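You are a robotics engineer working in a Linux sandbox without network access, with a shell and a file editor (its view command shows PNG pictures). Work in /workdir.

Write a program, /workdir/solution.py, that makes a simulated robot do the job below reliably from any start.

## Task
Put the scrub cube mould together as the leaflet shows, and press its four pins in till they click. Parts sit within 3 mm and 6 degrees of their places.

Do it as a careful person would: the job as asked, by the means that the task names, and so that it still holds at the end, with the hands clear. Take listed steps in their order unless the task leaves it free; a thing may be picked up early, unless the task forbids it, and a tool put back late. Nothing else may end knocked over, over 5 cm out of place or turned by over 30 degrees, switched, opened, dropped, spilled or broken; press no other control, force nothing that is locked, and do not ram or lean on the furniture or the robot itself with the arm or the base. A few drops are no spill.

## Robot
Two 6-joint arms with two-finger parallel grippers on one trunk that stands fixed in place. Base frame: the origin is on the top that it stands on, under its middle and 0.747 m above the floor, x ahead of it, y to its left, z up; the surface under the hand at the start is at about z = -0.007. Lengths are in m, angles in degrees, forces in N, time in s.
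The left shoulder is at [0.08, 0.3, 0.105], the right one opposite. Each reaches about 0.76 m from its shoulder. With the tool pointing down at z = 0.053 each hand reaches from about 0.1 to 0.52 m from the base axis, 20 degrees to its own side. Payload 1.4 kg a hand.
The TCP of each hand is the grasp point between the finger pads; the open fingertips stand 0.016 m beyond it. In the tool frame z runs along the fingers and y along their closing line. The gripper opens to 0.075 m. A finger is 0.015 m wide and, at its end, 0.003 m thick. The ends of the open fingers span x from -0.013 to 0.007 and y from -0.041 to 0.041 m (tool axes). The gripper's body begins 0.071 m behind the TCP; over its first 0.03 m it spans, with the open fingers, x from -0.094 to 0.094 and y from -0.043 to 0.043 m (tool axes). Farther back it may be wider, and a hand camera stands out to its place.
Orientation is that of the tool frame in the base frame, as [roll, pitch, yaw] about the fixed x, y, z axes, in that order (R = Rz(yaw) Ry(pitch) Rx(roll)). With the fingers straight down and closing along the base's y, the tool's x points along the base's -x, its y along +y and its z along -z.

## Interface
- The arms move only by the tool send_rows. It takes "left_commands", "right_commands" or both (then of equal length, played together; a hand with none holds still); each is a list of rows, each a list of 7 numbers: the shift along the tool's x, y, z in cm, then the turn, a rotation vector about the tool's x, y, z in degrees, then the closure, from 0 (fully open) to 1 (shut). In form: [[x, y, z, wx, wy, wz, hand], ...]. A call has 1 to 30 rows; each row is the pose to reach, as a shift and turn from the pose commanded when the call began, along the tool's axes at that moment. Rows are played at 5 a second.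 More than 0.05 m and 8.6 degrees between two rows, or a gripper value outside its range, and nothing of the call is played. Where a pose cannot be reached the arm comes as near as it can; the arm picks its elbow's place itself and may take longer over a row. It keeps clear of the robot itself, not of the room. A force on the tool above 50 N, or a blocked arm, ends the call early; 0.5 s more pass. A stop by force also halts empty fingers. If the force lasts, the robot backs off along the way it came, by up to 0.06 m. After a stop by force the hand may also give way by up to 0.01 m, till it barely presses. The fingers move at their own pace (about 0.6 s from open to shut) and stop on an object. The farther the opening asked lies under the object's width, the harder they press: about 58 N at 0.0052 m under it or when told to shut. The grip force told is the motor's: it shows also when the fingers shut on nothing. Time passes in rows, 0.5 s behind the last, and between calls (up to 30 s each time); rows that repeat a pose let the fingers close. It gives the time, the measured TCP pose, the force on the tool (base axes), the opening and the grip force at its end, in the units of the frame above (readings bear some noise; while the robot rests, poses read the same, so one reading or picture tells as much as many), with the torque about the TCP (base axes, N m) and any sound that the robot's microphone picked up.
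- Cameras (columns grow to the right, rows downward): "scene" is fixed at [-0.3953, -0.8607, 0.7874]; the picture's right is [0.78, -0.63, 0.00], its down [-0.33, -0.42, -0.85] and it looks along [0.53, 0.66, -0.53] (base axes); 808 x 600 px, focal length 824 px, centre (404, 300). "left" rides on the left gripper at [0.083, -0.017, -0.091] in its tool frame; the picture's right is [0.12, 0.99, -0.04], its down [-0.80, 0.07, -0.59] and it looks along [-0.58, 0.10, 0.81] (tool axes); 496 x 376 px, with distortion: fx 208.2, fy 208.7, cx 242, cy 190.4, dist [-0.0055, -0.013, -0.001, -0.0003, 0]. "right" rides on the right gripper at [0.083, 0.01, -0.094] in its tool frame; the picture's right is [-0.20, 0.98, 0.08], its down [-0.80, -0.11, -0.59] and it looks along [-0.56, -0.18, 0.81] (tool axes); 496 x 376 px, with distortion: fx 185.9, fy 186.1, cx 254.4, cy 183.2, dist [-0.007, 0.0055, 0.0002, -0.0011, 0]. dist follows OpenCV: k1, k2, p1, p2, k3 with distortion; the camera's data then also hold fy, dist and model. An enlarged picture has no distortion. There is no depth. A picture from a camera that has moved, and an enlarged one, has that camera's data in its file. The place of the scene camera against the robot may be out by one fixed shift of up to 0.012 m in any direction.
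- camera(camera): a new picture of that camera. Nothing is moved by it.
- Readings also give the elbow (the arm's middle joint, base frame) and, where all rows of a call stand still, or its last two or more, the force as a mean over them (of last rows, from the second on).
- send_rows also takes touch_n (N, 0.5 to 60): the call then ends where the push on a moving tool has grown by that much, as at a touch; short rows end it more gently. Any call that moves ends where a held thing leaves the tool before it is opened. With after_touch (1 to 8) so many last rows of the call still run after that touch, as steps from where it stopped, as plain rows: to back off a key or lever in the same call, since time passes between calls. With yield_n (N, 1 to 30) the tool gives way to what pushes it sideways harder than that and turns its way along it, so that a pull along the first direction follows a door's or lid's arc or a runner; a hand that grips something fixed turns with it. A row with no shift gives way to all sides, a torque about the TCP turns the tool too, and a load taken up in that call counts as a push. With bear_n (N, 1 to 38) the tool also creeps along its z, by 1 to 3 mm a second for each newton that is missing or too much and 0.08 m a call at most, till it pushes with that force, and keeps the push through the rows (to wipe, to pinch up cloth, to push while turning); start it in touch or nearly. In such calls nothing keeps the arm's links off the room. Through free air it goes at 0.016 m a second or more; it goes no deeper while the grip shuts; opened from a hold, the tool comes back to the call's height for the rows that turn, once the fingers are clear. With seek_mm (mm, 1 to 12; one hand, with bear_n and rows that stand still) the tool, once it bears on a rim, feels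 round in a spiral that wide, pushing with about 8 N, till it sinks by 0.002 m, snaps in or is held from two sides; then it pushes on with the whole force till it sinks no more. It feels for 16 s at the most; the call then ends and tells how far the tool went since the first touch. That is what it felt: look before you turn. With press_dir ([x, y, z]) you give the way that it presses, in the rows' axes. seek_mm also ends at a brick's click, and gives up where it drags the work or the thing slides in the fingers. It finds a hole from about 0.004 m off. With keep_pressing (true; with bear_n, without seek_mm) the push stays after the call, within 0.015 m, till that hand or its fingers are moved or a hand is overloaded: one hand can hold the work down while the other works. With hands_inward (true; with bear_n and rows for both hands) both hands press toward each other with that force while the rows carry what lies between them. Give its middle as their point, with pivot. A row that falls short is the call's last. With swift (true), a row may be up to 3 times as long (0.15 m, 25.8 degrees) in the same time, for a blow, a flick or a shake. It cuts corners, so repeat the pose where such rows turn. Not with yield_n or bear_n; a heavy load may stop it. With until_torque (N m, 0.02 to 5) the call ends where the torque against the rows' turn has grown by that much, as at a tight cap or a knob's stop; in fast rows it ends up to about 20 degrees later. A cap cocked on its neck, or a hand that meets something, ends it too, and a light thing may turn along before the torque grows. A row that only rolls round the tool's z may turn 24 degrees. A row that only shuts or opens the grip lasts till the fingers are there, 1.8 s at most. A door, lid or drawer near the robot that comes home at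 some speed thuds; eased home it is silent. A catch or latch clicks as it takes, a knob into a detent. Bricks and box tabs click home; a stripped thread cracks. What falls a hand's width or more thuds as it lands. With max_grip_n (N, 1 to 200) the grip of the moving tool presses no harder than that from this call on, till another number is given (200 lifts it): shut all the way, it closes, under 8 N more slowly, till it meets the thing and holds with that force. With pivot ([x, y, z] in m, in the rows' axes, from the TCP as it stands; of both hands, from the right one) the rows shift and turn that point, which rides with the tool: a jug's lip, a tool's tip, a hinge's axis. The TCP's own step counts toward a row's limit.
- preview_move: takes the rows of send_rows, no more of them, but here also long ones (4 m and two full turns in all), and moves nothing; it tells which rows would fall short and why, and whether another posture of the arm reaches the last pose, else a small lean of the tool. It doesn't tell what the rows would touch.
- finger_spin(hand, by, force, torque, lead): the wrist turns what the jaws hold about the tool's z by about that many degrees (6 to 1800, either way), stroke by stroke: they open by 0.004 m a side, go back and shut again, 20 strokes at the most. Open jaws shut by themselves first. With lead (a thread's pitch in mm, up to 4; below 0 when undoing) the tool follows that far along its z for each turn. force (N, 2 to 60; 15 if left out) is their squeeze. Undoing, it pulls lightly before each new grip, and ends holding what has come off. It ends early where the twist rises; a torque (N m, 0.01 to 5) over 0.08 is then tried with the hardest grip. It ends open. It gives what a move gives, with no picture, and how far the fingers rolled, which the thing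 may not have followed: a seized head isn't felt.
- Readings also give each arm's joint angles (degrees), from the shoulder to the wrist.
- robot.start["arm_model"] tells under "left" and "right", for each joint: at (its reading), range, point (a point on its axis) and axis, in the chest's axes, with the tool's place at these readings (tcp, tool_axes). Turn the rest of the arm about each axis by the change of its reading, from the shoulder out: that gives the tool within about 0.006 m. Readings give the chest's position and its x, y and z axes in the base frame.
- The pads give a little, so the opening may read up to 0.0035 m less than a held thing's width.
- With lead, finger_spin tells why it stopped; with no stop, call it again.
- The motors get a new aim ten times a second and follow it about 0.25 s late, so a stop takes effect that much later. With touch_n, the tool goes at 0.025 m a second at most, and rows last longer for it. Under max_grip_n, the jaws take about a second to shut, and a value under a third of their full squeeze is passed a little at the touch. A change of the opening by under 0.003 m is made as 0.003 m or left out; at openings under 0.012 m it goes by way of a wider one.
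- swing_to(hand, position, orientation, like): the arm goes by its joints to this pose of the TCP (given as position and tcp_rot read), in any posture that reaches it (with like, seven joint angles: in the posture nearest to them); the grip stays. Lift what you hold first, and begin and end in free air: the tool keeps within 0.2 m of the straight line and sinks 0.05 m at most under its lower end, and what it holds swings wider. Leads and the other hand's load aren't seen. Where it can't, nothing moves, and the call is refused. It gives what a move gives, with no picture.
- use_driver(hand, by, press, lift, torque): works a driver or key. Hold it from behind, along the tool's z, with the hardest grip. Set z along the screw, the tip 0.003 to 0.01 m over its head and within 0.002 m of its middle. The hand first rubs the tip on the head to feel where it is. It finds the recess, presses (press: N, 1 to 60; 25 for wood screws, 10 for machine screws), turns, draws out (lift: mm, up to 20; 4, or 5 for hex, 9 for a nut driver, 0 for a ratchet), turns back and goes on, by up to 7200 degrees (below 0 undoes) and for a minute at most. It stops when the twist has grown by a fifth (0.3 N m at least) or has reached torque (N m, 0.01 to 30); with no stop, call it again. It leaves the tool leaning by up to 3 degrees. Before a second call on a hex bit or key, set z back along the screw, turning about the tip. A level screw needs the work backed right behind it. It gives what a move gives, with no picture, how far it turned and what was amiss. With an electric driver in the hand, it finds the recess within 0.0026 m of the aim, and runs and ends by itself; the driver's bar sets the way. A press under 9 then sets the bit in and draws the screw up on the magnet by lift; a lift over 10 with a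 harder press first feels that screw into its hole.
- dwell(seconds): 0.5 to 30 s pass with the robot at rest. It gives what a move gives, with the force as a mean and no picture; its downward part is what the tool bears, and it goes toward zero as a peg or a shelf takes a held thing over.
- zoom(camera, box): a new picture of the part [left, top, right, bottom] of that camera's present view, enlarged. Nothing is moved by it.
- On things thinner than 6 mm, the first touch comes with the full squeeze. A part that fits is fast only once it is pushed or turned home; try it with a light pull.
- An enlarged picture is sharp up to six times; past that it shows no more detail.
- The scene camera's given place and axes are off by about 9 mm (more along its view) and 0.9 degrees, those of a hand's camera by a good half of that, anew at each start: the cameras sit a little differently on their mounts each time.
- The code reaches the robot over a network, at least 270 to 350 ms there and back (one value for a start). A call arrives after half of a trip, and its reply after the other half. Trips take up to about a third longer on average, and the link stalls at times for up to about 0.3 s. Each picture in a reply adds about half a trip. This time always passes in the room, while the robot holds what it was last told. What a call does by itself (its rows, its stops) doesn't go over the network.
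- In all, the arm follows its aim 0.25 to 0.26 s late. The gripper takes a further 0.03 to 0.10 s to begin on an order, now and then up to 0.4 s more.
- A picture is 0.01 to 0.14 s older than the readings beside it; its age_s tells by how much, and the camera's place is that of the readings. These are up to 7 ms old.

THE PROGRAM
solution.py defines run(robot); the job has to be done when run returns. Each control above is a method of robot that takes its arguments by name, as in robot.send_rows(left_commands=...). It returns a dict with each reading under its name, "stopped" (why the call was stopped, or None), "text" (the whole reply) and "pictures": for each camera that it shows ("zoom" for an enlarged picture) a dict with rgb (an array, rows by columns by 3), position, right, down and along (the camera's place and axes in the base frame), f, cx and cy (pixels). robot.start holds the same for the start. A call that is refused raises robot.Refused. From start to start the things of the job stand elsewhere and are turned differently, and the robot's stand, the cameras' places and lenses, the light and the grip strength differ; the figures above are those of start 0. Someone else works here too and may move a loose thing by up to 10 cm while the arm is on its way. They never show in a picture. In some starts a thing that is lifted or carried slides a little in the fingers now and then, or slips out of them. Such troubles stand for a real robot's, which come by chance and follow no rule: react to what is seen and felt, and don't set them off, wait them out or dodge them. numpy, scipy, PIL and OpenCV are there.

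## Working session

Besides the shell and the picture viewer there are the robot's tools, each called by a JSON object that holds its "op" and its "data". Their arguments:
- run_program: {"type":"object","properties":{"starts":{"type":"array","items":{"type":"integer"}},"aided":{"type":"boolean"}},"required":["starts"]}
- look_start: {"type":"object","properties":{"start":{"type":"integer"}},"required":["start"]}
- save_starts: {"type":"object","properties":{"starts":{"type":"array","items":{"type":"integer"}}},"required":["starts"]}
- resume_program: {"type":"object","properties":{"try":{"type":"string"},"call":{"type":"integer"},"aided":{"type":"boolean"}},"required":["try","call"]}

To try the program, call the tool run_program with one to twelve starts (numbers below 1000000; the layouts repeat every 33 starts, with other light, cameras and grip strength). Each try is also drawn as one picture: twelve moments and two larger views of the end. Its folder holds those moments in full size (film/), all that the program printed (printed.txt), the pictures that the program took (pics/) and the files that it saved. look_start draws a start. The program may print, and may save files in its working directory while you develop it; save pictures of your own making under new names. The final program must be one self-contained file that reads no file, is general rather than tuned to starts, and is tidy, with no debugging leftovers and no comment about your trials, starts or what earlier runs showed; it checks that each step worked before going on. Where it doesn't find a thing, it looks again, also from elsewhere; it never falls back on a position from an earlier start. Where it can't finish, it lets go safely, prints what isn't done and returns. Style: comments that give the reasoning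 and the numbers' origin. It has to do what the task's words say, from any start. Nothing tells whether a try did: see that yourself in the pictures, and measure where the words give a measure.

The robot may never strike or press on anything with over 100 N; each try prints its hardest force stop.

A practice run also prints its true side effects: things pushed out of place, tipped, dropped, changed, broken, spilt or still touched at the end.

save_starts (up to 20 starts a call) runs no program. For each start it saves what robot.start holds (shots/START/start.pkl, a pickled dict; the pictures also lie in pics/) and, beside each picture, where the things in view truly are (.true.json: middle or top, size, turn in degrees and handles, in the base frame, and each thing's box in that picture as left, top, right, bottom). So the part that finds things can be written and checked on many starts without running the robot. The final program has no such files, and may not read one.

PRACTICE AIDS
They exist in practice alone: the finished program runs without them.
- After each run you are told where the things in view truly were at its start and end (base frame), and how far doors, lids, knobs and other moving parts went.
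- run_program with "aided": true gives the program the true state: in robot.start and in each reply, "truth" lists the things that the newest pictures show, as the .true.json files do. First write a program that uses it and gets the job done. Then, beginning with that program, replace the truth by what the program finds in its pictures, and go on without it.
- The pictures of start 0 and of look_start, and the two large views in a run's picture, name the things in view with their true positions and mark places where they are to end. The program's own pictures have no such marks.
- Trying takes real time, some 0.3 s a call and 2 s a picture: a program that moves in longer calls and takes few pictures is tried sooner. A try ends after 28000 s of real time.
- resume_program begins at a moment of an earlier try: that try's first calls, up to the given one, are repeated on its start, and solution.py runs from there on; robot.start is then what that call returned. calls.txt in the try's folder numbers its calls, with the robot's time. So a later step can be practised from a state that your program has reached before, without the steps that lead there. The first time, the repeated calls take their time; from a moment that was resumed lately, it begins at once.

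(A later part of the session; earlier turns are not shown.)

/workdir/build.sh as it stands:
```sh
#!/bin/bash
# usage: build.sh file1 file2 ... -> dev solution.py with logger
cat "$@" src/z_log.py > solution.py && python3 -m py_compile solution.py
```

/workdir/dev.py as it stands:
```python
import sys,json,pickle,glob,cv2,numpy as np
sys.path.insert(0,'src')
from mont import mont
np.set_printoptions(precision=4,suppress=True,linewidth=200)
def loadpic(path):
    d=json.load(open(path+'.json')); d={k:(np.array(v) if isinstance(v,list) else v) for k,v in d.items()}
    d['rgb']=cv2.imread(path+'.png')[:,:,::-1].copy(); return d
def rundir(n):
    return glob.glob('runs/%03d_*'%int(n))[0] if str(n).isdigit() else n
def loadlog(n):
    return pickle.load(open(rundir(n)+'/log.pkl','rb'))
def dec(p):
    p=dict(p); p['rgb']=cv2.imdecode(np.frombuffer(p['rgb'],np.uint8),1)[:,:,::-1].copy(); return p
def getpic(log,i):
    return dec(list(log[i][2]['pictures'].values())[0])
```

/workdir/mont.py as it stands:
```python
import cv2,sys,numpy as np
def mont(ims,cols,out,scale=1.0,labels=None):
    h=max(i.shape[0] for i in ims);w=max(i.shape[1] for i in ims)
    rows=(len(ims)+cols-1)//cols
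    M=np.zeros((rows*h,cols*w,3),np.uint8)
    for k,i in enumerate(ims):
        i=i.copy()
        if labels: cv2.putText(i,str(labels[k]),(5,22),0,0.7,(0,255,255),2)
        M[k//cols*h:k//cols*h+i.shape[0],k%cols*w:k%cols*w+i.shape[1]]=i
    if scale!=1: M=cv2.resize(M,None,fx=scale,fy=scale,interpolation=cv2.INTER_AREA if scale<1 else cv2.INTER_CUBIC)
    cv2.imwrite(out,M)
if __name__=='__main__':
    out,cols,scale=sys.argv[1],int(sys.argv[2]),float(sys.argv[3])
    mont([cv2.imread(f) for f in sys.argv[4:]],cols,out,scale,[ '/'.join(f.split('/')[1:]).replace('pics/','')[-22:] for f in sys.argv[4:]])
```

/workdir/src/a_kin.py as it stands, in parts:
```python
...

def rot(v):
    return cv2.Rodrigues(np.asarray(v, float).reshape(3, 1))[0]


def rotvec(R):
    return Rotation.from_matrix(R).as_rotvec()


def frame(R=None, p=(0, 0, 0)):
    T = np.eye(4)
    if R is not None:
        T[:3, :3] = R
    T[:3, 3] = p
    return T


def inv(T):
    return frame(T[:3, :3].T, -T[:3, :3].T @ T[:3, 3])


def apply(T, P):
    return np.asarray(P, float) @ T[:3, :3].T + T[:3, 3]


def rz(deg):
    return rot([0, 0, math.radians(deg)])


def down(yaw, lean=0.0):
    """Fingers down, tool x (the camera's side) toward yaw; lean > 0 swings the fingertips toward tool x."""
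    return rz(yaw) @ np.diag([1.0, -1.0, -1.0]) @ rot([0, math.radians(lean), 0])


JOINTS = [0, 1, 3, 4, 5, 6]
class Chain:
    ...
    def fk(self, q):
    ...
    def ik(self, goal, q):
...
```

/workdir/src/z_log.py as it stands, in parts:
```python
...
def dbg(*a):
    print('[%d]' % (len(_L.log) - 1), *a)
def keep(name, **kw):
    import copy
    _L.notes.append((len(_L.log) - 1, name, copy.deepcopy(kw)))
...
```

View /workdir/v/m.png

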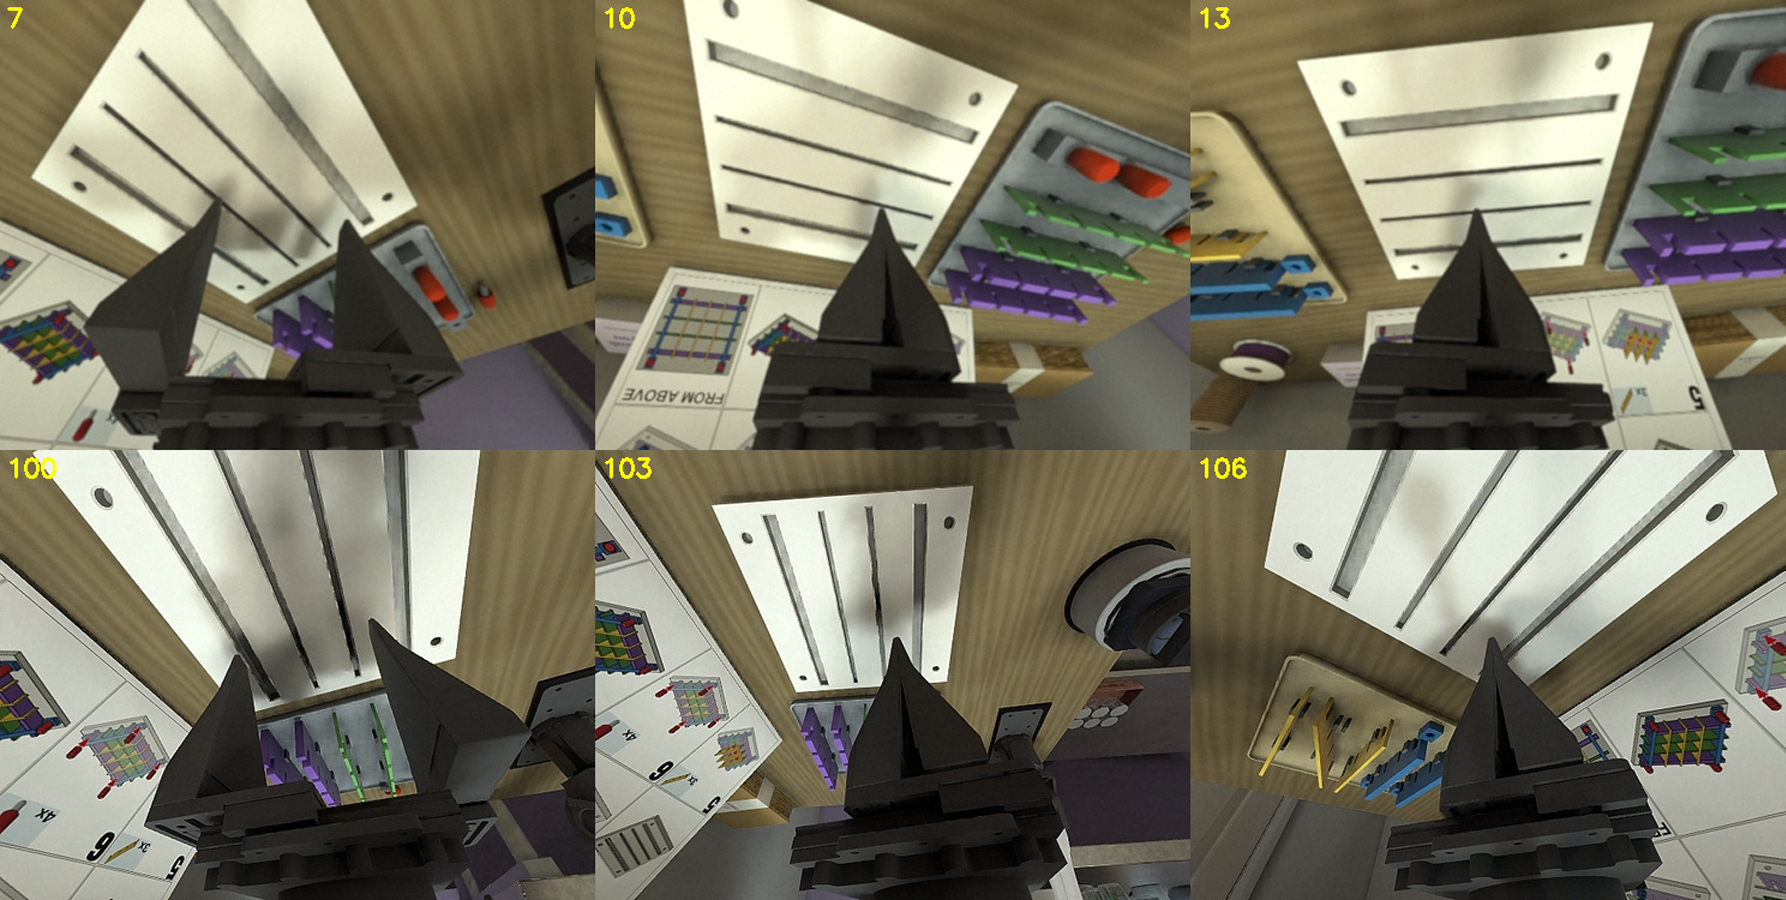

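```bash
cd /workdir
cat > src/b_shapes.py <<'E'


# ---------------------------------------------------------------- the kit

MM = 0.001
# Sizes in mm of a kit of scale 1, measured on enlarged pictures; a kit's own scale is found at run time.
# Base: origin in the middle of its top, x along the grooves. Plate: origin in the middle of its foot, x along it.
BASE_HALF = (108.4, 105.4)
BASE_HEIGHT = 18.0
GROOVE_DEPTH = 10.0
CHAMFER = 1.1
GROOVES = [(-63.3, 10.7), (-20.1, 4.7), (20.1, 4.7), (63.3, 10.7)]  # middle, width
GROOVE_HALF_LENGTH = 99.0
HOLE = (83.4, 88.4)
HOLE_RADIUS = 4.4
NOTCH_DEPTH = 18.3
LEAD_IN = (1.6, 4.0)
UP_NOTCHES = [(-83.4, 11.4), (-40.2, 5.4), (0.0, 5.4), (40.2, 5.4), (83.4, 11.4)]
DOWN_NOTCHES = [(-63.3, 11.2), (-20.1, 5.2), (20.1, 5.2), (63.3, 11.2)]
EAR = (101.4, 10.0, 10.0)  # outer end, half width, height


class Shape:
    """Points along a part's edges, each with the two faces that meet there, and boxes that fill the part."""

    def __init__(self, colour):
        self.colour, self.rows, self.boxes = colour, [], []

    def edge(self, a, b, n1, n2, convex=True, spacing=2.5):
        a, b, n1, n2 = (np.array(v, float) for v in (a, b, n1, n2))
        n1, n2, along = unit(n1), unit(n2), unit(b - a)
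        sign = -1.0 if convex else 1.0
        into1, into2 = sign * unit(n2 - n1 * (n1 @ n2)), sign * unit(n1 - n2 * (n1 @ n2))
        count = max(1, round(norm(b - a) / spacing))
        for k in range(count):
            self.rows.append([(a + (b - a) * (k + 0.5) / count) * MM, along, n1, n2, into1, into2])

    def prism(self, outline, half):
        """A plate with this anticlockwise x-z outline, from y = -half to half."""
        outline = np.array(outline, float)
        steps = np.roll(outline, -1, 0) - outline
        normals = [(dz, 0, -dx) for dx, dz in steps]
        for i, (x, z) in enumerate(outline):
            x2, z2 = outline[i] + steps[i]
            for side in (-1, 1):
                self.edge((x, side * half, z), (x2, side * half, z2), normals[i], (0, side, 0))
            convex = steps[i - 1][0] * steps[i][1] > steps[i - 1][1] * steps[i][0]
            self.edge((x, 0.7 - half, z), (x, half - 0.7, z), normals[i - 1], normals[i], convex, 1.0)

    def mouth(self, corners, top, spacing=2.5):
        """A chamfered opening in a top face; corners run anticlockwise round its bore."""
        for a, b in zip(corners, np.roll(corners, -1, 0)):
            inward = unit([a[1] - b[1], b[0] - a[0], 0])
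            slope = inward + (0, 0, 1)
            self.edge((*a, top - CHAMFER), (*b, top - CHAMFER), slope, inward, True, spacing)
            self.edge((*a, top) - CHAMFER * inward, (*b, top) - CHAMFER * inward, (0, 0, 1), slope, True, spacing)

    def hole(self, x, y, top):
        turn = np.linspace(0, 2 * np.pi, 20, endpoint=False)
        self.mouth(np.c_[x + HOLE_RADIUS * np.cos(turn), y + HOLE_RADIUS * np.sin(turn)], top)

    def finish(self):
        self.points, self.along, self.n1, self.n2, self.into1, self.into2 = np.array(self.rows).transpose(1, 0, 2)
        self.boxes = np.array(self.boxes, float) * MM
        return self


def base_shape():
    shape = Shape("white")
    a, b = BASE_HALF
    for side in (-1, 1):
        shape.edge((-a, side * b, 0), (a, side * b, 0), (0, 0, 1), (0, side, 0))
        shape.edge((side * a, -b, 0), (side * a, b, 0), (0, 0, 1), (side, 0, 0))
        for other in (-1, 1):
            shape.hole(side * HOLE[0], other * HOLE[1], 0)
    for y, width in GROOVES:
        shape.mouth(np.array([(-1, -1), (1, -1), (1, 1), (-1, 1)]) * (GROOVE_HALF_LENGTH, width / 2) + (0, y), 0, 3.5)
    shape.boxes.append([(-a, -b, -BASE_HEIGHT), (a, b, -CHAMFER)])
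    return shape.finish()


def plate_shape(colour, half_length, thickness, height, notches_up, ears=False):
    shape = Shape(colour)
    half = thickness / 2
    outline, left = [(-half_length, 0)], -half_length
    boxes = [(-half_length, half_length, NOTCH_DEPTH, height)]
    for x, width in UP_NOTCHES if notches_up else DOWN_NOTCHES:
        a, b = x - width / 2, x + width / 2
        outline += [(a - LEAD_IN[0], 0), (a, LEAD_IN[1]), (a, NOTCH_DEPTH), (b, NOTCH_DEPTH), (b, LEAD_IN[1]), (b + LEAD_IN[0], 0)]
        boxes += [(left, a, LEAD_IN[1], NOTCH_DEPTH + 1), (left + LEAD_IN[0], a - LEAD_IN[0], 0, NOTCH_DEPTH)]
        left = b
    boxes += [(left, half_length, LEAD_IN[1], NOTCH_DEPTH + 1), (left + LEAD_IN[0], half_length, 0, NOTCH_DEPTH)]
    outline += [(half_length, 0), (half_length, height), (-half_length, height)]
    if notches_up:
        outline = [(x, height - z) for x, z in outline[::-1]]
        boxes = [(a, b, height - top, height - foot) for a, b, foot, top in boxes]
    shape.prism(outline, half)
    shape.boxes = [[(a, -half, foot), (b, half, top)] for a, b, foot, top in boxes]
    if ears:
        for a, b in ((-EAR[0], -half_length), (half_length, EAR[0])):
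            shape.prism([(a, 0), (b, 0), (b, EAR[2]), (a, EAR[2])], EAR[1])
            shape.hole(math.copysign(HOLE[1], a), 0, EAR[2])
            shape.boxes.append([(a, -EAR[1], 0), (b, EAR[1], EAR[2] - CHAMFER)])
    shape.half_length, shape.thickness, shape.height = half_length * MM, thickness * MM, height * MM
    return shape.finish()


BASE = base_shape()
PLATES = {
    "side wall": plate_shape("purple", 98.4, 10.0, 46.0, True),
    "long divider": plate_shape("green", 98.4, 4.0, 46.0, True),
    "end wall": plate_shape("blue", 75.3, 10.0, 36.0, False, ears=True),
    "cross divider": plate_shape("yellow", 75.3, 4.0, 36.0, False),
}
E
python3 - <<'E'
s=open('src/a_kin.py').read()
s=s.replace('''def rot(v):''','''def norm(v):
    return float(np.linalg.norm(v))


def unit(v):
    return np.asarray(v, float) / norm(v)


def rot(v):''')
s=s.replace('''def apply(T, P):''','''def motion(x):
    """The frame given by a shift and a rotation vector."""
    return frame(rot(x[3:6]), x[:3])


def twist(T):
    return np.r_[T[:3, 3], rotvec(T[:3, :3])]


def apply(T, P):''')
open('src/a_kin.py','w').write(s)
E
cat > src/c_vision.py <<'E'


# ---------------------------------------------------------------- pictures

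def colour_strength(rgb, colour):
    """Grows with the light on a face of this colour, and is nil on other colours."""
    r, g, b = rgb[..., 0], rgb[..., 1], rgb[..., 2]
    if colour == "white":
        strength = (r + g + b) / 3 - 0.7 * (rgb.max(-1) - rgb.min(-1))
    elif colour == "black":
        strength = 255 - rgb.max(-1)
    elif colour == "purple":
        strength = np.minimum(b - g, 4 * (r - g))
    elif colour == "green":
        strength = g - np.maximum(r, b)
    elif colour == "blue":
        strength = np.minimum(b - r, 4 * np.minimum(g - r, b - g))
    elif colour == "yellow":
        strength = np.minimum(r, g) - b
    else:
        strength = r - g - np.abs(g - b)
    return np.maximum(strength, 0)


class Picture:
    def __init__(self, data, gains=(1, 1, 1)):
        self.rgb = data["rgb"].astype(np.float32) * np.float32(gains)
        self.size = np.array(self.rgb.shape[1::-1])
        self.f, self.centre = data["f"], np.array([data["cx"], data["cy"]]) - 0.5
        axes = np.c_[data["right"], data["down"], data["along"]]
        self.told = frame(Rotation.from_matrix(axes).as_matrix(), data["position"])
        self.pose = self.told
        self.hidden = np.zeros(self.rgb.shape[:2], np.uint8)
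        self.maps = {}

    def strength(self, colour, blur=0.6):
        if (colour, blur) not in self.maps:
            self.maps[colour, blur] = colour_strength(cv2.GaussianBlur(self.rgb, (0, 0), blur), colour)
        return self.maps[colour, blur]

    def pixels(self, in_camera):
        return in_camera[..., :2] / np.maximum(in_camera[..., 2:], 0.005) * self.f + self.centre

    def project(self, points):
        return self.pixels(apply(inv(self.pose), points))

    def ray(self, uv):
        return unit(self.pose[:3, :3] @ np.r_[(np.asarray(uv) - self.centre) / self.f, 1.0])

    def shows(self, uv, margin=3):
        inside = np.all((uv > margin) & (uv < self.size - 1 - margin), -1)
        at = np.clip(uv, 0, self.size - 1).round().astype(int)
        return inside & (self.hidden[at[..., 1], at[..., 0]] == 0)


def sample(image, uv):
    flat = np.float32(uv).reshape(-1, uv.shape[-2], 2)
    values = cv2.remap(image, flat, None, cv2.INTER_LINEAR, borderMode=cv2.BORDER_REPLICATE)
    return values.reshape(uv.shape[:-1] + image.shape[2:])


def blocked(eye, points, boxes):
    """Which sight lines from the eye to the points pass through one of the boxes."""
    rays = points - eye
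    rays = np.where(np.abs(rays) < 1e-9, 1e-9, rays)[:, None]
    a, b = (boxes[:, 0] + 0.2 * MM - eye) / rays, (boxes[:, 1] - 0.2 * MM - eye) / rays
    enter, leave = np.minimum(a, b).max(2), np.maximum(a, b).min(2)
    return np.any((enter < leave) & (enter < 1) & (leave > 0), 1)


class Outline:
    """The edge points of a shape that a picture should show, with the way in which its colour falls off at each."""

    def __init__(self, picture, shape, pose, scale, others=()):
        # pose and the poses in others are in the camera's frame
        self.picture, self.colour = picture, shape.colour
        points = shape.points * scale
        eye = inv(pose)[:3, 3]
        sight = eye - points
        front1, front2 = (shape.n1 * sight).sum(1) > 0, (shape.n2 * sight).sum(1) > 0
        # Light comes from above: of two visible faces the one that looks more upward is the brighter.
        up = (picture.pose @ pose)[2, :3]
        brighter = (shape.n1 - shape.n2) @ up
        convex = (shape.into1 * shape.n2).sum(1) < 0
        use = np.where(front1 & front2, np.abs(brighter) > 0.5, (front1 | front2) & convex)
        first = np.where(front1 & front2, brighter > 0, front1)
        in_camera = apply(pose, points)
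        use &= (in_camera[:, 2] > 0.03) & picture.shows(picture.pixels(in_camera))
        index = np.flatnonzero(use)
        index = index[~blocked(eye, points[index], shape.boxes * scale)]
        for other, other_pose in others:
            back = inv(other_pose)
            # Plates are taken a little thick, as an edge right beside one can't be told from the plate's own.
            boxes = other.boxes * scale + (0 if other is BASE else np.array([[-MM], [MM]]))
            index = index[~blocked(back[:3, 3], apply(back, in_camera[index]), boxes)]
        self.points = shape.points[index]
        in_camera = in_camera[index]
        self.uv = picture.pixels(in_camera)
        along = picture.pixels(in_camera + MM * shape.along[index] @ pose[:3, :3].T) - self.uv
        into = np.where(first[:, None], shape.into1, shape.into2)[index]
        into = picture.pixels(in_camera + MM * into @ pose[:3, :3].T) - self.uv
        normals = along[:, ::-1] * (1, -1) / (np.linalg.norm(along, axis=1, keepdims=True) + 1e-9)
        self.normals = normals * np.where((normals * into).sum(1) > 0, -1, 1)[:, None]

    def match(self, reach):
        """Look up to reach pixels across each edge for the place where the colour falls off most."""
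        self.found = np.zeros(len(self.uv), bool)
        self.target = np.zeros(len(self.uv))
        if len(self.uv) < 5:
            return self
        step = 0.5 if reach <= 6 else 1.0
        offsets = np.arange(-reach - 2 * step, reach + 2.1 * step, step)
        image = self.picture.strength(self.colour, 0.6 if reach <= 6 else 1.2)
        profile = sample(image, self.uv[:, None] + offsets[:, None] * self.normals[:, None])
        fall = (profile[:, :-2] - profile[:, 2:]) / (2 * step)
        middle, offsets = fall[:, 1:-1], offsets[2:-2]
        peaks = np.where((middle >= fall[:, :-2]) & (middle >= fall[:, 2:]), middle, 0)
        best = (peaks * np.exp(-0.7 * (offsets / reach) ** 2)).argmax(1)
        rows = np.arange(len(best))
        a, b, c = fall[rows, best], peaks[rows, best], fall[rows, best + 2]
        shift = offsets[best] + step * np.clip(0.5 * (c - a) / np.maximum(2 * b - a - c, 1e-6), -0.5, 0.5)
        self.found = b > max(2.5, 0.12 * np.percentile(b, 85))
        self.target = (self.uv * self.normals).sum(1) + shift
        return self

    def misses(self, pose, scale):
        """Pixels by which the matched edges are missed with the shape at this pose."""
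        uv = self.picture.pixels(apply(pose, self.points * scale))
        return ((uv * self.normals).sum(1) - self.target)[self.found]

    def best_turn(self, reach, rolls=(0,)):
        """The turn of the camera that lays the outline best on the picture's edges, by trying shifts up to reach pixels."""
        picture = self.picture
        image = picture.strength(self.colour, 2.0)
        gradient = np.dstack([cv2.Sobel(image, cv2.CV_32F, 1, 0), cv2.Sobel(image, cv2.CV_32F, 0, 1)]) / 8
        gradient /= np.linalg.norm(gradient, axis=2, keepdims=True) + 4
        gradient[picture.hidden > 0] = 0
        gradient[[0, -1]] = gradient[:, [0, -1]] = 0
        every = max(1, len(self.uv) // 200)
        rays = np.c_[(self.uv - picture.centre) / picture.f, np.ones(len(self.uv))][::every]
        steps = np.arange(-reach, reach + 0.1, 2.0) / picture.f
        turns = np.stack(np.meshgrid(steps, steps, np.radians(rolls)), -1).reshape(-1, 3)
        matrices = Rotation.from_rotvec(turns).as_matrix()
        scores = np.concatenate([
            -(sample(gradient, picture.pixels(rays @ part.transpose(0, 2, 1))) * self.normals[::every]).sum(2).mean(1)
            for part in np.array_split(matrices, 1 + len(matrices) // 2000)])
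        return frame(matrices[scores.argmax()]), scores.max()


def solve(misses, x, information, spread, rounds=4):
    """Robust Gauss-Newton fit of x to pixel misses, with a prior of mean 0; gives x and its information matrix."""
    x = np.array(x, float)
    for _ in range(rounds):
        r = misses(x)
        J = np.stack([(misses(x + d) - r) / 1e-6 for d in 1e-6 * np.eye(len(x))], 1)
        weights = 1 / (1 + (r / spread) ** 2) ** 2 / EDGE_NOISE ** 2
        total = (J.T * weights) @ J + information
        x -= np.linalg.solve(total, (J.T * weights) @ r + information @ x)
    return x, total


# Pixels. Neighbouring points of an edge err alike, so each counts for less than its own scatter of 0.3 would say.
EDGE_NOISE = 1.2
E
cat >> dev.py <<'E'
def loadsrc(*names):
    import types
    m=types.ModuleType('sol'); m.dbg=lambda *a:print(*a); m.keep=lambda *a,**k:None
    for f in names or sorted(glob.glob('src/[a-y]_*.py')):
        exec(compile(open(f).read(),f,'exec'),m.__dict__)
    return m
def drawol(im,o,k=1):
    for uv,f in zip(o.uv,getattr(o,'found',np.ones(len(o.uv),bool))):
        cv2.circle(im,tuple(np.int32(((uv+0.5)*k-0.5)*16)),10,(0,255,0) if f else (0,0,255),-1,cv2.LINE_AA,4)
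def bgr(p,k=1):
    return cv2.resize(np.clip(p.rgb,0,255).astype(np.uint8)[:,:,::-1],None,fx=k,fy=k,interpolation=cv2.INTER_CUBIC)
E
cat > exp/c1.py <<'E'
import sys; sys.path.insert(0,'.')
from dev import *
S=loadsrc(); globals().update({k:v for k,v in S.__dict__.items() if k[0]!='_'})
out={}
for run in ['006_start12','006_start0','006_start19']:
    log,notes=loadlog('runs/'+run)
    tb=[t for l in log for t in l[2].get('truth',[]) if t['name']=='mould base'][0]
    sw=[t for l in log for t in l[2].get('truth',[]) if t['name']=='side wall'][0]
    s=(tb['size'][0]+tb['size'][1]+sw['size'][0])/(0.2168+0.2108+0.1968); Tb=frame(rz(tb['yaw']),np.array(tb['centre'])+[0,0,0.009*s]); print(run,tb,s)
    rec=[];ims=[]
    for i,l in enumerate(log):
        if l[0]!='zoom': continue
        h=l[1]['camera']; p=Picture(getpic(log,i)); r=log[i-1][2]
        dark=cv2.morphologyEx(np.uint8(cv2.GaussianBlur(p.rgb,(0,0),1).max(2)<0.42*np.percentile(p.rgb,97)),cv2.MORPH_OPEN,np.ones((9,9)))
        dark[:130]=0;dark[:,:50]=0;dark[:,440:]=0
        T=frame(Rotation.from_euler('xyz',r[h+'_tcp_rot'],degrees=True).as_matrix(),r[h+'_position']); w=r[h+'_gripper_width']/2
        for sg in(-1,1):
            P=np.array([(x,sg*(w+y),z) for x,y,z in [(.01,-.006,.024),(.01,.009,.024),(.015,-.006,-.07),(.015,.04,-.06),(-.06,-.06,-.07),(-.06,.04,-.07)]])
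            cv2.fillConvexPoly(p.hidden,cv2.convexHull(np.int32(p.project(apply(T,P)))),1)
        pose=inv(p.pose)@Tb
        D,sc=Outline(p,BASE,pose,s).best_turn(24,np.arange(-4.5,5,1.5)); pose=D@pose
        for reach in (12,8,5,3,2):
            o=Outline(p,BASE,pose,s).match(reach)
            x,I=solve(lambda x:o.misses(pose@motion(x),s),np.zeros(6),np.diag(1/np.r_[[.02]*3,[.1]*3]**2),reach/2.5)
            m=o.misses(pose@motion(x),s); pose=pose@motion(x)
        Tc=Tb@inv(pose); q=(np.abs(m)<1).sum()/len(o.uv)
        rec.append(dict(i=i,h=h,Tc=Tc,told=p.told,T=T,r=r,q=q,I=I,pose=pose,cmd=[n[2]['T'] for n in notes if n[0]==i-2][0]))
        if len(rec)%10==1:
            print(i,h,len(o.uv),'%.2f %.2f %.2f'%(sc,q,np.median(np.abs(m))),(Tc[:3,3]-p.told[:3,3])*1000,np.degrees(rotvec(Tc[:3,:3]@p.told[:3,:3].T)))
            im=bgr(p,1.3);drawol(im,o,1.3);ims.append(im)
    print(np.round([a['q'] for a in rec],2))
    out[run]=dict(rec=rec,Tb=Tb,s=s,start=log[0][2])
mont(ims,3,'v/m.png')
pickle.dump(out,open('exp/c1.pkl','wb'))
E
time python3 exp/c1.py
```

```text
006_start12 {'name': 'mould base', 'centre': [0.292, -0.023, 0.007], 'size': [0.217, 0.211, 0.018], 'yaw': -94.0, 'tilt': 0, 'foot_top_z': [-0.002, 0.016]} 1.0009609224855862
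7 left 577 0.73 0.97 0.20 [2.8494 3.5387 4.1307] [-1.4826  1.3077  0.2611]
37 left 683 0.78 0.99 0.20 [ 1.8127 -0.4324 -1.7904] [0.1098 2.3751 0.2688]
67 left 508 0.68 0.96 0.22 [ 0.6695 -0.7199 -4.602 ] [1.8212 2.0548 0.0643]
100 right 441 0.66 0.94 0.16 [ 8.0766 -4.4637  2.4519] [-1.1008  0.032   1.2565]
130 right 616 0.78 0.97 0.15 [-5.3426 -2.3027  0.0456] [-1.3926  0.2409  1.5576]
160 right 605 0.78 0.97 0.09 [-5.4767 -6.4498 -3.5563] [-2.0183 -0.0564  1.4105]
[0.97 0.99 0.99 0.93 0.97 0.98 1.   1.   0.96 0.97 0.99 0.99 0.97 0.98 0.99 0.99 0.98 0.98 0.96 1.   0.96 0.89 0.96 0.97 1.   0.99 0.93 0.99 0.97 0.97 0.94 0.98 0.95 0.95 0.96 0.98 0.96 0.98 0.96
 0.91 0.97 0.96 0.96 0.98 0.94 0.94 1.   1.   0.91 0.98 0.97 0.96 1.   0.96 0.95 0.96 0.97 0.91 0.97 0.97]
006_start0 {'name': 'mould base', 'centre': [0.283, -0.015, 0.002], 'size': [0.204, 0.198, 0.017], 'yaw': -92.0, 'tilt': 0, 'foot_top_z': [-0.007, 0.01]} 0.9401024983984625
7 left 704 0.46 0.98 0.12 [-2.897  -5.5865  8.6577] [-0.1196 -0.3671  2.405 ]
37 left 732 0.66 0.97 0.16 [-5.3742  8.4009  6.5947] [-0.3823 -0.1084  2.4708]
67 left 718 0.46 0.98 0.17 [-9.8614 -0.4947  7.5703] [-0.1276 -0.4463  2.1373]
100 right 537 0.64 0.97 0.23 [ 7.4807 -3.0769 -2.1331] [-1.523   0.9557  2.2947]
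130 right 685 0.71 1.00 0.18 [ 7.1206 -1.3918 -2.1952] [-1.8098  0.9414  2.2808]
160 right 714 0.67 0.98 0.14 [-0.9046 -1.2559 -9.3113] [-2.9738  0.1329  2.1334]
[0.98 1.   0.99 1.   0.98 0.99 1.   1.   0.99 0.97 0.97 1.   1.   0.96 1.   0.78 1.   0.99 0.99 0.99 0.98 0.76 0.98 0.57 0.98 1.   1.   0.99 0.98 0.99 0.97 0.99 0.99 0.99 0.97 0.99 0.99 0.98 0.99
 1.   1.   0.99 0.95 0.99 1.   0.99 0.99 0.99 0.98 0.99 0.98 1.   0.95 0.97 1.   0.97 1.   0.98 0.96 1.  ]
006_start19 {'name': 'mould base', 'centre': [0.288, 0.003, 0.003], 'size': [0.213, 0.208, 0.018], 'yaw': -91.0, 'tilt': 0, 'foot_top_z': [-0.006, 0.012]} 0.9849455477258169
7 left 630 0.28 0.61 0.20 [ 13.6263 -41.1725  -8.2084] [3.1041 0.1846 5.3636]
37 left 644 0.70 1.00 0.12 [-6.9449  8.2182  0.8931] [ 3.0261 -0.2313  5.0838]
67 left 569 0.62 0.98 0.14 [-7.5362  8.2384  1.3507] [ 2.9929 -0.8588  5.0279]
100 right 490 0.77 1.00 0.19 [ 1.1811 -3.388   0.1255] [-0.5358  0.9343  2.2684]
130 right 569 0.74 0.98 0.17 [-0.2217 -3.0242 -3.2873] [-0.6994  0.2185  2.143 ]
160 right 612 0.73 0.98 0.15 [ 8.4205 -0.9445  1.3759] [-1.3893  0.8816  2.3728]
[0.61 0.94 0.96 0.99 0.92 0.99 1.   0.99 0.97 0.99 1.   0.96 0.95 0.98 0.98 1.   0.98 0.98 0.99 0.98 0.98 0.96 0.98 0.99 0.96 0.97 0.98 0.98 0.97 0.95 1.   0.94 0.97 0.97 0.96 0.99 0.98 0.97 0.98
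 0.98 0.98 0.99 1.   0.96 0.95 0.98 0.99 0.98 1.   0.98 0.98 0.97 1.   0.95 0.97 1.   0.96 1.   0.93 1.  ]
real	0m21.258s
user	0m21.426s
sys	0m0.575s
```

View /workdir/v/m.png

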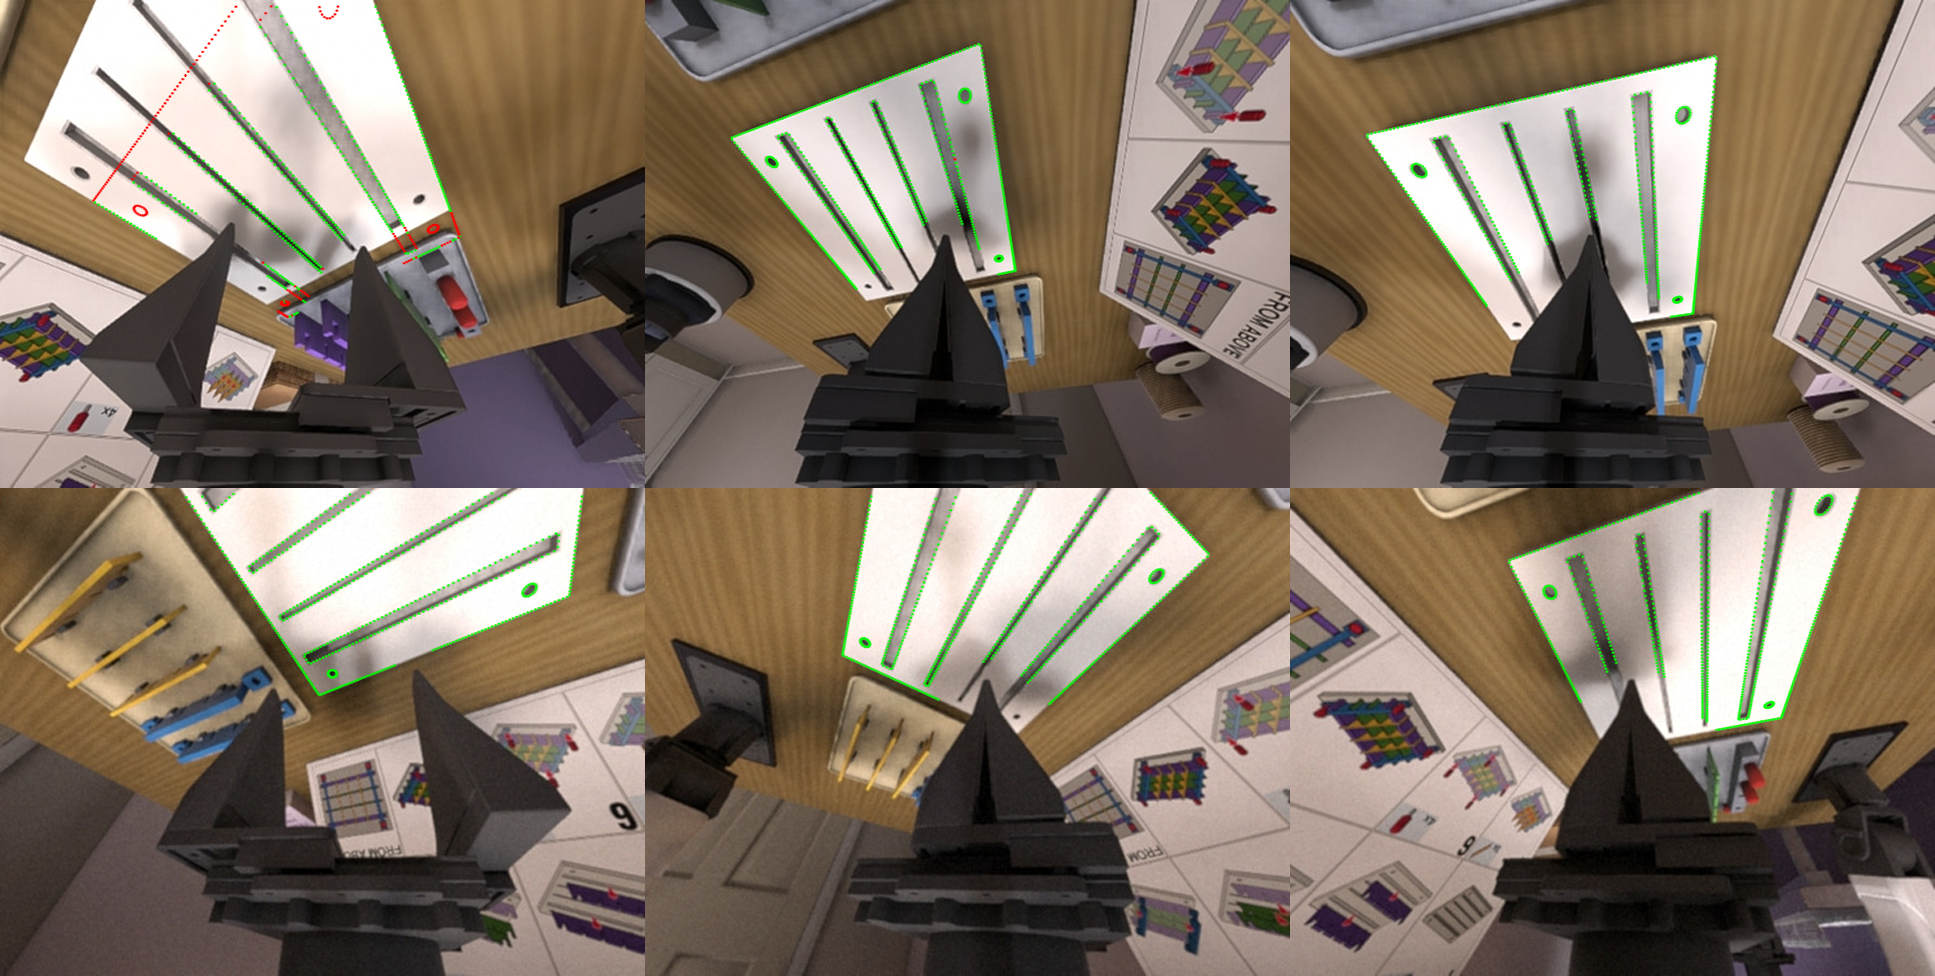

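```bash
cd /workdir && cat > exp/c2.py <<'E'
import sys; sys.path.insert(0,'.')
from dev import *
from scipy.optimize import least_squares
S=loadsrc(); globals().update({k:v for k,v in S.__dict__.items() if k[0]!='_'})
np.set_printoptions(precision=2)
out=pickle.load(open('exp/c1.pkl','rb'))
U=np.r_[[1000]*3,[57.3]*3]
def grav(c,q):
    T,P,A=c.fk(q)
    ms=[(1,(P[1]+P[2])/2,1.2),(2,(P[2]+P[3])/2,0.9),(3,P[4],0.45),(4,P[5],0.35),(5,apply(T,[-.044,0,-.08]),0.6)]
    t=np.zeros(6)
    for j,p,m in ms:
        for i in range(j+1): t[i]+=np.cross(p-P[i],[0,0,-9.81*m])@A[i]
    return t
if __name__=='__main__':
 for run,o in out.items():
  for h in['left','right']:
    c=Chain(o['start'],h); rec=[a for a in o['rec'] if a['h']==h and a['q']>0.88]
    for a in rec:
        a['qj']=c.ik(a['T'],np.radians(np.array(a['r'][h+'_joint angles'])[JOINTS])); a['tau']=grav(c,a['qj']); a['M']=inv(a['T'])@a['told']
        a['dq']=c.ik(a['cmd'],a['qj'])-a['qj']
    def res(x,mask,raw=False):
        x=x*mask; R=[]
        Tb=o['Tb']@motion([x[0],x[1],x[2],0,0,x[3]])
        for a in rec:
            T=c.fk(a['qj']+x[4:10]+x[10:16]*a['tau']+x[23:29]*np.tanh(a['dq']/0.0005)+x[29:35]*(a['qj']-c.q0))[0]@a['M']@motion(x[16:22])
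            pose=a['pose'].copy(); pose[:3,3]*=1+x[22]
            e=twist(inv(pose)@inv(T)@Tb)
            if raw:
                Tm=Tb@inv(pose)@inv(a['M']); Tp=T@inv(a['M']); R.append(np.r_[Tm[:3,3]-Tp[:3,3],rotvec(Tm[:3,:3]@Tp[:3,:3].T)]*U)
            else: R.append(e*U/[.3,.3,.3,.15,.15,.15])
        return np.array(R) if raw else np.r_[np.ravel(R),x[:4]/[.001,.001,.001,.01],x[4:22]/0.05,x[22]/.003,x[23:]/.02]
    print(run,h)
    for name,off in [('offs',list(range(10,16))+list(range(23,35))),('+grav',list(range(23,35))),('+back',list(range(29,35))),('+gain',[])]:
        mask=np.ones(35);mask[off]=0
        r=least_squares(res,np.zeros(35),args=(mask,),max_nfev=8); x=r.x
        print('  ',name,'rms',res(x,mask,True).std(0),end='\n' if name not in('+back','+gain') else '')
        if name=='+back': print(' off',x[4:10]*57.3,'k',x[10:16]*57.3,'cam',x[16:22]*U,'s %.4f'%x[22],'bl',x[23:29]*57.3)
        if name=='+gain': print(x[29:]*100)
E
time python3 exp/c2.py
```

```text
006_start12 left
   offs rms [0.79 0.65 1.09 0.18 0.2  0.17]
   +grav rms [0.75 0.48 0.98 0.17 0.15 0.17]
   +back rms [0.72 0.47 0.96 0.17 0.15 0.15] off [-0.85 -0.76 -0.05 -0.12 -2.   -2.02] k [-0.    0.11  0.1   0.35  0.98 -0.06] cam [-2.49  4.26 -3.17  0.5   0.01 -0.78] s 0.0022 bl [-0.05 -0.03 -0.02 -0.03  0.07 -0.02]
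   +gain rms [0.71 0.47 0.96 0.17 0.15 0.15][ 0.01 -0.    0.11  0.15 -2.85 -0.09]
006_start12 right
   offs rms [0.6  0.62 0.7  0.11 0.16 0.18]
   +grav rms [0.55 0.56 0.69 0.13 0.12 0.18]
   +back rms [0.57 0.48 0.68 0.11 0.12 0.15] off [-0.24 -0.25  0.41  0.3   0.41 -1.12] k [-0.    0.05  0.02  0.32  0.84  0.02] cam [-3.6   1.14 -3.79 -0.27 -0.06 -0.16] s -0.0011 bl [-0.08 -0.04  0.    0.   -0.01 -0.07]
   +gain rms [0.55 0.49 0.68 0.11 0.12 0.14][-0.17  1.33  0.03 -0.02  0.08 -0.21]
006_start0 left
   offs rms [0.52 0.55 0.79 0.11 0.19 0.12]
   +grav rms [0.5  0.44 0.69 0.13 0.14 0.12]
   +back rms [0.35 0.39 0.68 0.12 0.14 0.08] off [ 0.05 -0.87  0.76 -0.85 -0.28  0.4 ] k [ 0.    0.09 -0.04  0.42  0.84 -0.  ] cam [ -4.39   2.32 -13.31  -0.03   1.3   -1.52] s 0.0055 bl [-0.07 -0.02 -0.01  0.    0.03 -0.  ]
   +gain rms [0.35 0.39 0.67 0.13 0.14 0.08][-0.18 -0.58 -0.79 -0.18 -0.17 -0.04]
006_start0 right
   offs rms [0.6  0.6  0.75 0.15 0.18 0.16]
   +grav rms [0.52 0.53 0.71 0.13 0.16 0.16]
   +back rms [0.51 0.5  0.7  0.12 0.16 0.14] off [-0.54 -0.2  -0.38  1.64  0.26 -1.03] k [ 0.    0.07  0.08  0.41  0.81 -0.  ] cam [-1.16 -2.11 -0.58 -0.6   1.1  -1.31] s 0.0073 bl [-0.01 -0.04 -0.01 -0.05  0.04 -0.06]
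   +gain rms [0.51 0.49 0.69 0.12 0.16 0.13][-0.66  1.99 -0.37  0.06 -0.42 -0.03]
006_start19 left
   offs rms [0.78 0.63 1.12 0.19 0.27 0.17]
   +grav rms [0.67 0.56 0.95 0.18 0.2  0.16]
   +back rms [0.65 0.45 0.96 0.17 0.2  0.12] off [-0.88 -0.83 -1.74  1.43  1.64  3.02] k [ 0.    0.11  0.52  0.29  0.63 -0.08] cam [-6.79  0.6  -1.11  0.22  1.69 -1.41] s 0.0055 bl [-0.08  0.01  0.04  0.02  0.01 -0.03]
   +gain rms [0.64 0.43 0.92 0.15 0.19 0.14][-0.33 -5.09  0.43  0.57  3.28 -0.02]
006_start19 right
   offs rms [0.47 0.59 0.54 0.13 0.13 0.15]
   +grav rms [0.43 0.49 0.5  0.11 0.11 0.15]
   +back rms [0.4  0.48 0.46 0.11 0.11 0.13] off [-0.51 -0.42  0.18  0.64  0.36 -2.22] k [0.   0.05 0.11 0.38 0.79 0.03] cam [-1.66  0.33 -1.34  0.25  0.72  0.1 ] s 0.0047 bl [-0.05 -0.03 -0.   -0.02  0.03 -0.  ]
   +gain rms [0.42 0.4  0.47 0.11 0.12 0.13][-0.99  1.1  -0.02 -0.11  0.19 -0.07]
real	0m17.417s
user	0m17.517s
sys	0m0.032s
```

```bash
cd /workdir && cat > exp/c3.py <<'E'
import sys; sys.path.insert(0,'.')
exec(open('exp/c2.py').read().split("if __name__")[0])
for run,o in out.items():
  log,notes=loadlog('runs/'+run)
  for h in['left','right']:
    c=Chain(o['start'],h); rec=[a for a in o['rec'] if a['h']==h and a['q']>0.88]; s=o['s']
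    H=np.zeros((6,6));g=np.zeros(6)
    for a in rec:
        p=Picture(getpic(log,a['i'])); T=a['T']; w=a['r'][h+'_gripper_width']/2
        for sg in(-1,1):
            P=np.array([(x,sg*(w+y),z) for x,y,z in [(.01,-.006,.024),(.01,.009,.024),(.015,-.006,-.07),(.015,.04,-.06),(-.06,-.06,-.07),(-.06,.04,-.07)]])
            cv2.fillConvexPoly(p.hidden,cv2.convexHull(np.int32(p.project(apply(T,P)))),1)
        ol=Outline(p,BASE,a['pose'],s).match(2)
        def m(x):
            uv=p.pixels(apply(a['pose']@motion(x),ol.points*s))-p.centre
            uv=uv*(1+x[6]+x[10]*((uv/p.f)**2).sum(1,keepdims=True))*[1,1+x[11]]+x[7:9]+p.centre
            return ((uv*ol.normals).sum(1)+x[9]-ol.target)[ol.found]
        r=m(np.zeros(12)); J=np.stack([(m(d)-r)/1e-6 for d in 1e-6*np.eye(12)],1); w=1/(1+(r/.6)**2)**2
        A=(J.T*w)@J; b=(J.T*w)@r
        K=A[6:,:6]@np.linalg.inv(A[:6,:6]); H+=A[6:,6:]-K@A[:6,6:]; g+=b[6:]-K@b[:6]; a['A']=A;a['b']=b
    y=-np.linalg.solve(H,g); print(run,h,'f% cx cy bias k1% aspect%',y*[100,1,1,1,100,100],p.f)
    for a in rec:
        a['pose']=a['pose']@motion(-np.linalg.solve(a['A'][:6,:6],a['b'][:6]+a['A'][:6,6:]@y))
pickle.dump(out,open('exp/c3.pkl','wb'))
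E
python3 exp/c3.py; sed 's/c1.pkl/c3.pkl/' exp/c2.py > exp/c2b.py; python3 exp/c2b.py | grep -v -e gain -e offs
```

```text
006_start12 left f% cx cy bias k1% aspect% [ 0.04 -0.07 -0.49  0.03  0.12  0.02] 190.1
006_start12 right f% cx cy bias k1% aspect% [-0.15  0.06 -0.38 -0.04 -0.03  0.03] 200.0
006_start0 left f% cx cy bias k1% aspect% [ 0.29 -0.07 -0.06 -0.02  0.12  0.03] 176.8
006_start0 right f% cx cy bias k1% aspect% [ 0.18  0.15  0.2   0.01  0.11 -0.09] 185.4
006_start19 left f% cx cy bias k1% aspect% [-0.01  0.02 -0.3   0.01  0.02  0.01] 172.1
006_start19 right f% cx cy bias k1% aspect% [-0.09  0.09 -0.66  0.02 -0.    0.17] 183.0
006_start12 left
   +grav rms [0.76 0.48 0.96 0.17 0.15 0.17]
   +back rms [0.73 0.48 0.94 0.17 0.15 0.16] off [-0.86 -0.72  0.03 -0.14 -2.01 -1.97] k [ 0.    0.11  0.08  0.39  1.06 -0.06] cam [-2.41  3.96 -3.14  0.59 -0.03 -0.75] s 0.0024 bl [-0.05 -0.03 -0.02 -0.03  0.07 -0.01]
006_start12 right
   +grav rms [0.56 0.56 0.7  0.12 0.12 0.18]
   +back rms [0.57 0.49 0.68 0.1  0.12 0.15] off [-0.24 -0.2   0.53  0.26  0.42 -1.1 ] k [0.   0.05 0.   0.34 0.85 0.01] cam [-3.6   1.13 -3.53 -0.18 -0.04 -0.18] s -0.0001 bl [-0.08 -0.04  0.    0.   -0.01 -0.07]
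006_start0 left
   +grav rms [0.5  0.46 0.67 0.13 0.14 0.13]
   +back rms [0.35 0.41 0.67 0.12 0.14 0.09] off [ 0.05 -0.87  0.76 -0.85 -0.29  0.41] k [ 0.    0.09 -0.05  0.42  0.79 -0.01] cam [ -4.44   2.24 -13.98  -0.05   1.3   -1.52] s 0.0054 bl [-0.07 -0.02 -0.    0.    0.03 -0.  ]
006_start0 right
   +grav rms [0.51 0.54 0.7  0.13 0.16 0.16]
   +back rms [0.5  0.51 0.69 0.11 0.16 0.14] off [-0.54 -0.23 -0.49  1.64  0.25 -1.04] k [-0.    0.07  0.11  0.37  0.76 -0.  ] cam [-1.07 -1.8  -1.07 -0.61  1.12 -1.31] s 0.0070 bl [-0.01 -0.04 -0.01 -0.05  0.04 -0.05]
006_start19 left
   +grav rms [0.66 0.57 0.95 0.18 0.2  0.16]
   +back rms [0.64 0.46 0.95 0.17 0.2  0.12] off [-0.88 -0.79 -1.77  1.42  1.64  3.03] k [ 0.    0.11  0.52  0.31  0.68 -0.08] cam [-6.73  0.42 -0.98  0.28  1.67 -1.4 ] s 0.0057 bl [-0.08  0.01  0.04  0.02  0.01 -0.03]
006_start19 right
   +grav rms [0.44 0.46 0.48 0.1  0.11 0.15]
   +back rms [0.41 0.46 0.45 0.1  0.11 0.13] off [-0.52 -0.37  0.42  0.6   0.36 -2.21] k [0.   0.04 0.06 0.46 0.92 0.03] cam [-1.62 -0.25 -0.98  0.35  0.74  0.09] s 0.0055 bl [-0.05 -0.03 -0.   -0.02  0.02  0.  ]
```

```bash
cd /workdir && cat > exp/c4.py <<'E'
import sys; sys.path.insert(0,'.')
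exec(open('exp/c2.py').read().split("if __name__")[0])
def plot(x,y,lab,w=230,h=150):
    im=np.full((h,w,3),255,np.uint8); x=np.array(x);y=np.array(y)
    for a,b in zip(x,y): cv2.circle(im,(int(10+(a-x.min())/(np.ptp(x)+1e-9)*(w-20)),int(h/2-(b-y.mean())*h/1.6)),2,(200,0,0),-1)
    cv2.putText(im,'%s %.1f..%.1f'%(lab,x.min(),x.max()),(2,12),0,.4,(0,0,0)); im[-1]=0; im[:,-1]=0; return im
ims=[]
for run,h in [('006_start12','left'),('006_start19','left'),('006_start0','right')]:
    o=out[run]
    c=Chain(o['start'],h); rec=[a for a in o['rec'] if a['h']==h and a['q']>0.88]
    for a in rec:
        a['qj']=c.ik(a['T'],np.radians(np.array(a['r'][h+'_joint angles'])[JOINTS])); a['tau']=grav(c,a['qj']); a['M']=inv(a['T'])@a['told']
        a['dq']=c.ik(a['cmd'],a['qj'])-a['qj']
    def dqs(x):
        Tb=o['Tb']@motion([x[0],x[1],x[2],0,0,x[3]]); R=[]
        for a in rec:
            pose=a['pose'].copy(); pose[:3,3]*=1+x[10]
            R.append(c.ik(Tb@inv(pose)@inv(a['M']@motion(x[4:10])),a['qj'])-a['qj'])
        return np.array(R)
    def res(x):
        d=dqs(x); R=[]
        for j in range(6):
            X=np.array([[1,a['tau'][j],np.tanh(a['tau'][j]/.05),np.tanh(a['dq'][j]/.0005),a['qj'][j]] for a in rec])
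            R.append(d[:,j]-X@np.linalg.lstsq(X,d[:,j],rcond=1e-6)[0])
        return np.r_[np.ravel(R)/.001,x[:4]/[.001,.001,.001,.01],x[4:10]/.02,x[10]/.003]
    x=least_squares(res,np.zeros(11),diff_step=None,x_scale=1e-3,max_nfev=8,jac=lambda x:np.stack([(res(x+d)-res(x-d))/2e-4 for d in 1e-4*np.eye(11)],1)).x
    d=dqs(x)*57.3; print(x*1000,d.mean(0),res(x)[:6*len(rec)].reshape(6,-1).std(1)*.0573)
    for key,k in(('qj',57.3),('tau',1),('dq',57.3)):
        ims+=[plot([a[key][j]*k for a in rec],d[:,j],key+str(j+1)) for j in range(6)]
mont(ims,6,'v/m.png')
E
python3 exp/c4.py
```

```text
[  0.49   0.58   1.22  -5.23   1.84   2.38  -0.61   7.49 -14.69   1.44  -5.61] [-0.52  0.42 -0.3   0.43 -1.59 -0.19] [0.15 0.19 0.24 0.24 0.09 0.14]
[ -1.7   -1.98  -0.62  18.03  -5.07   0.07  -0.68   1.41  26.39 -24.89   3.72] [-0.54  0.75  0.22  1.5   1.99  3.63] [0.09 0.16 0.17 0.14 0.09 0.12]
[  4.11  -3.14   2.87  -4.49   4.94  -1.62  -1.    -7.39 -10.77  18.57   3.11] [-0.35  0.22 -0.03  1.92  0.46 -3.76] [0.13 0.18 0.24 0.18 0.12 0.12]
```

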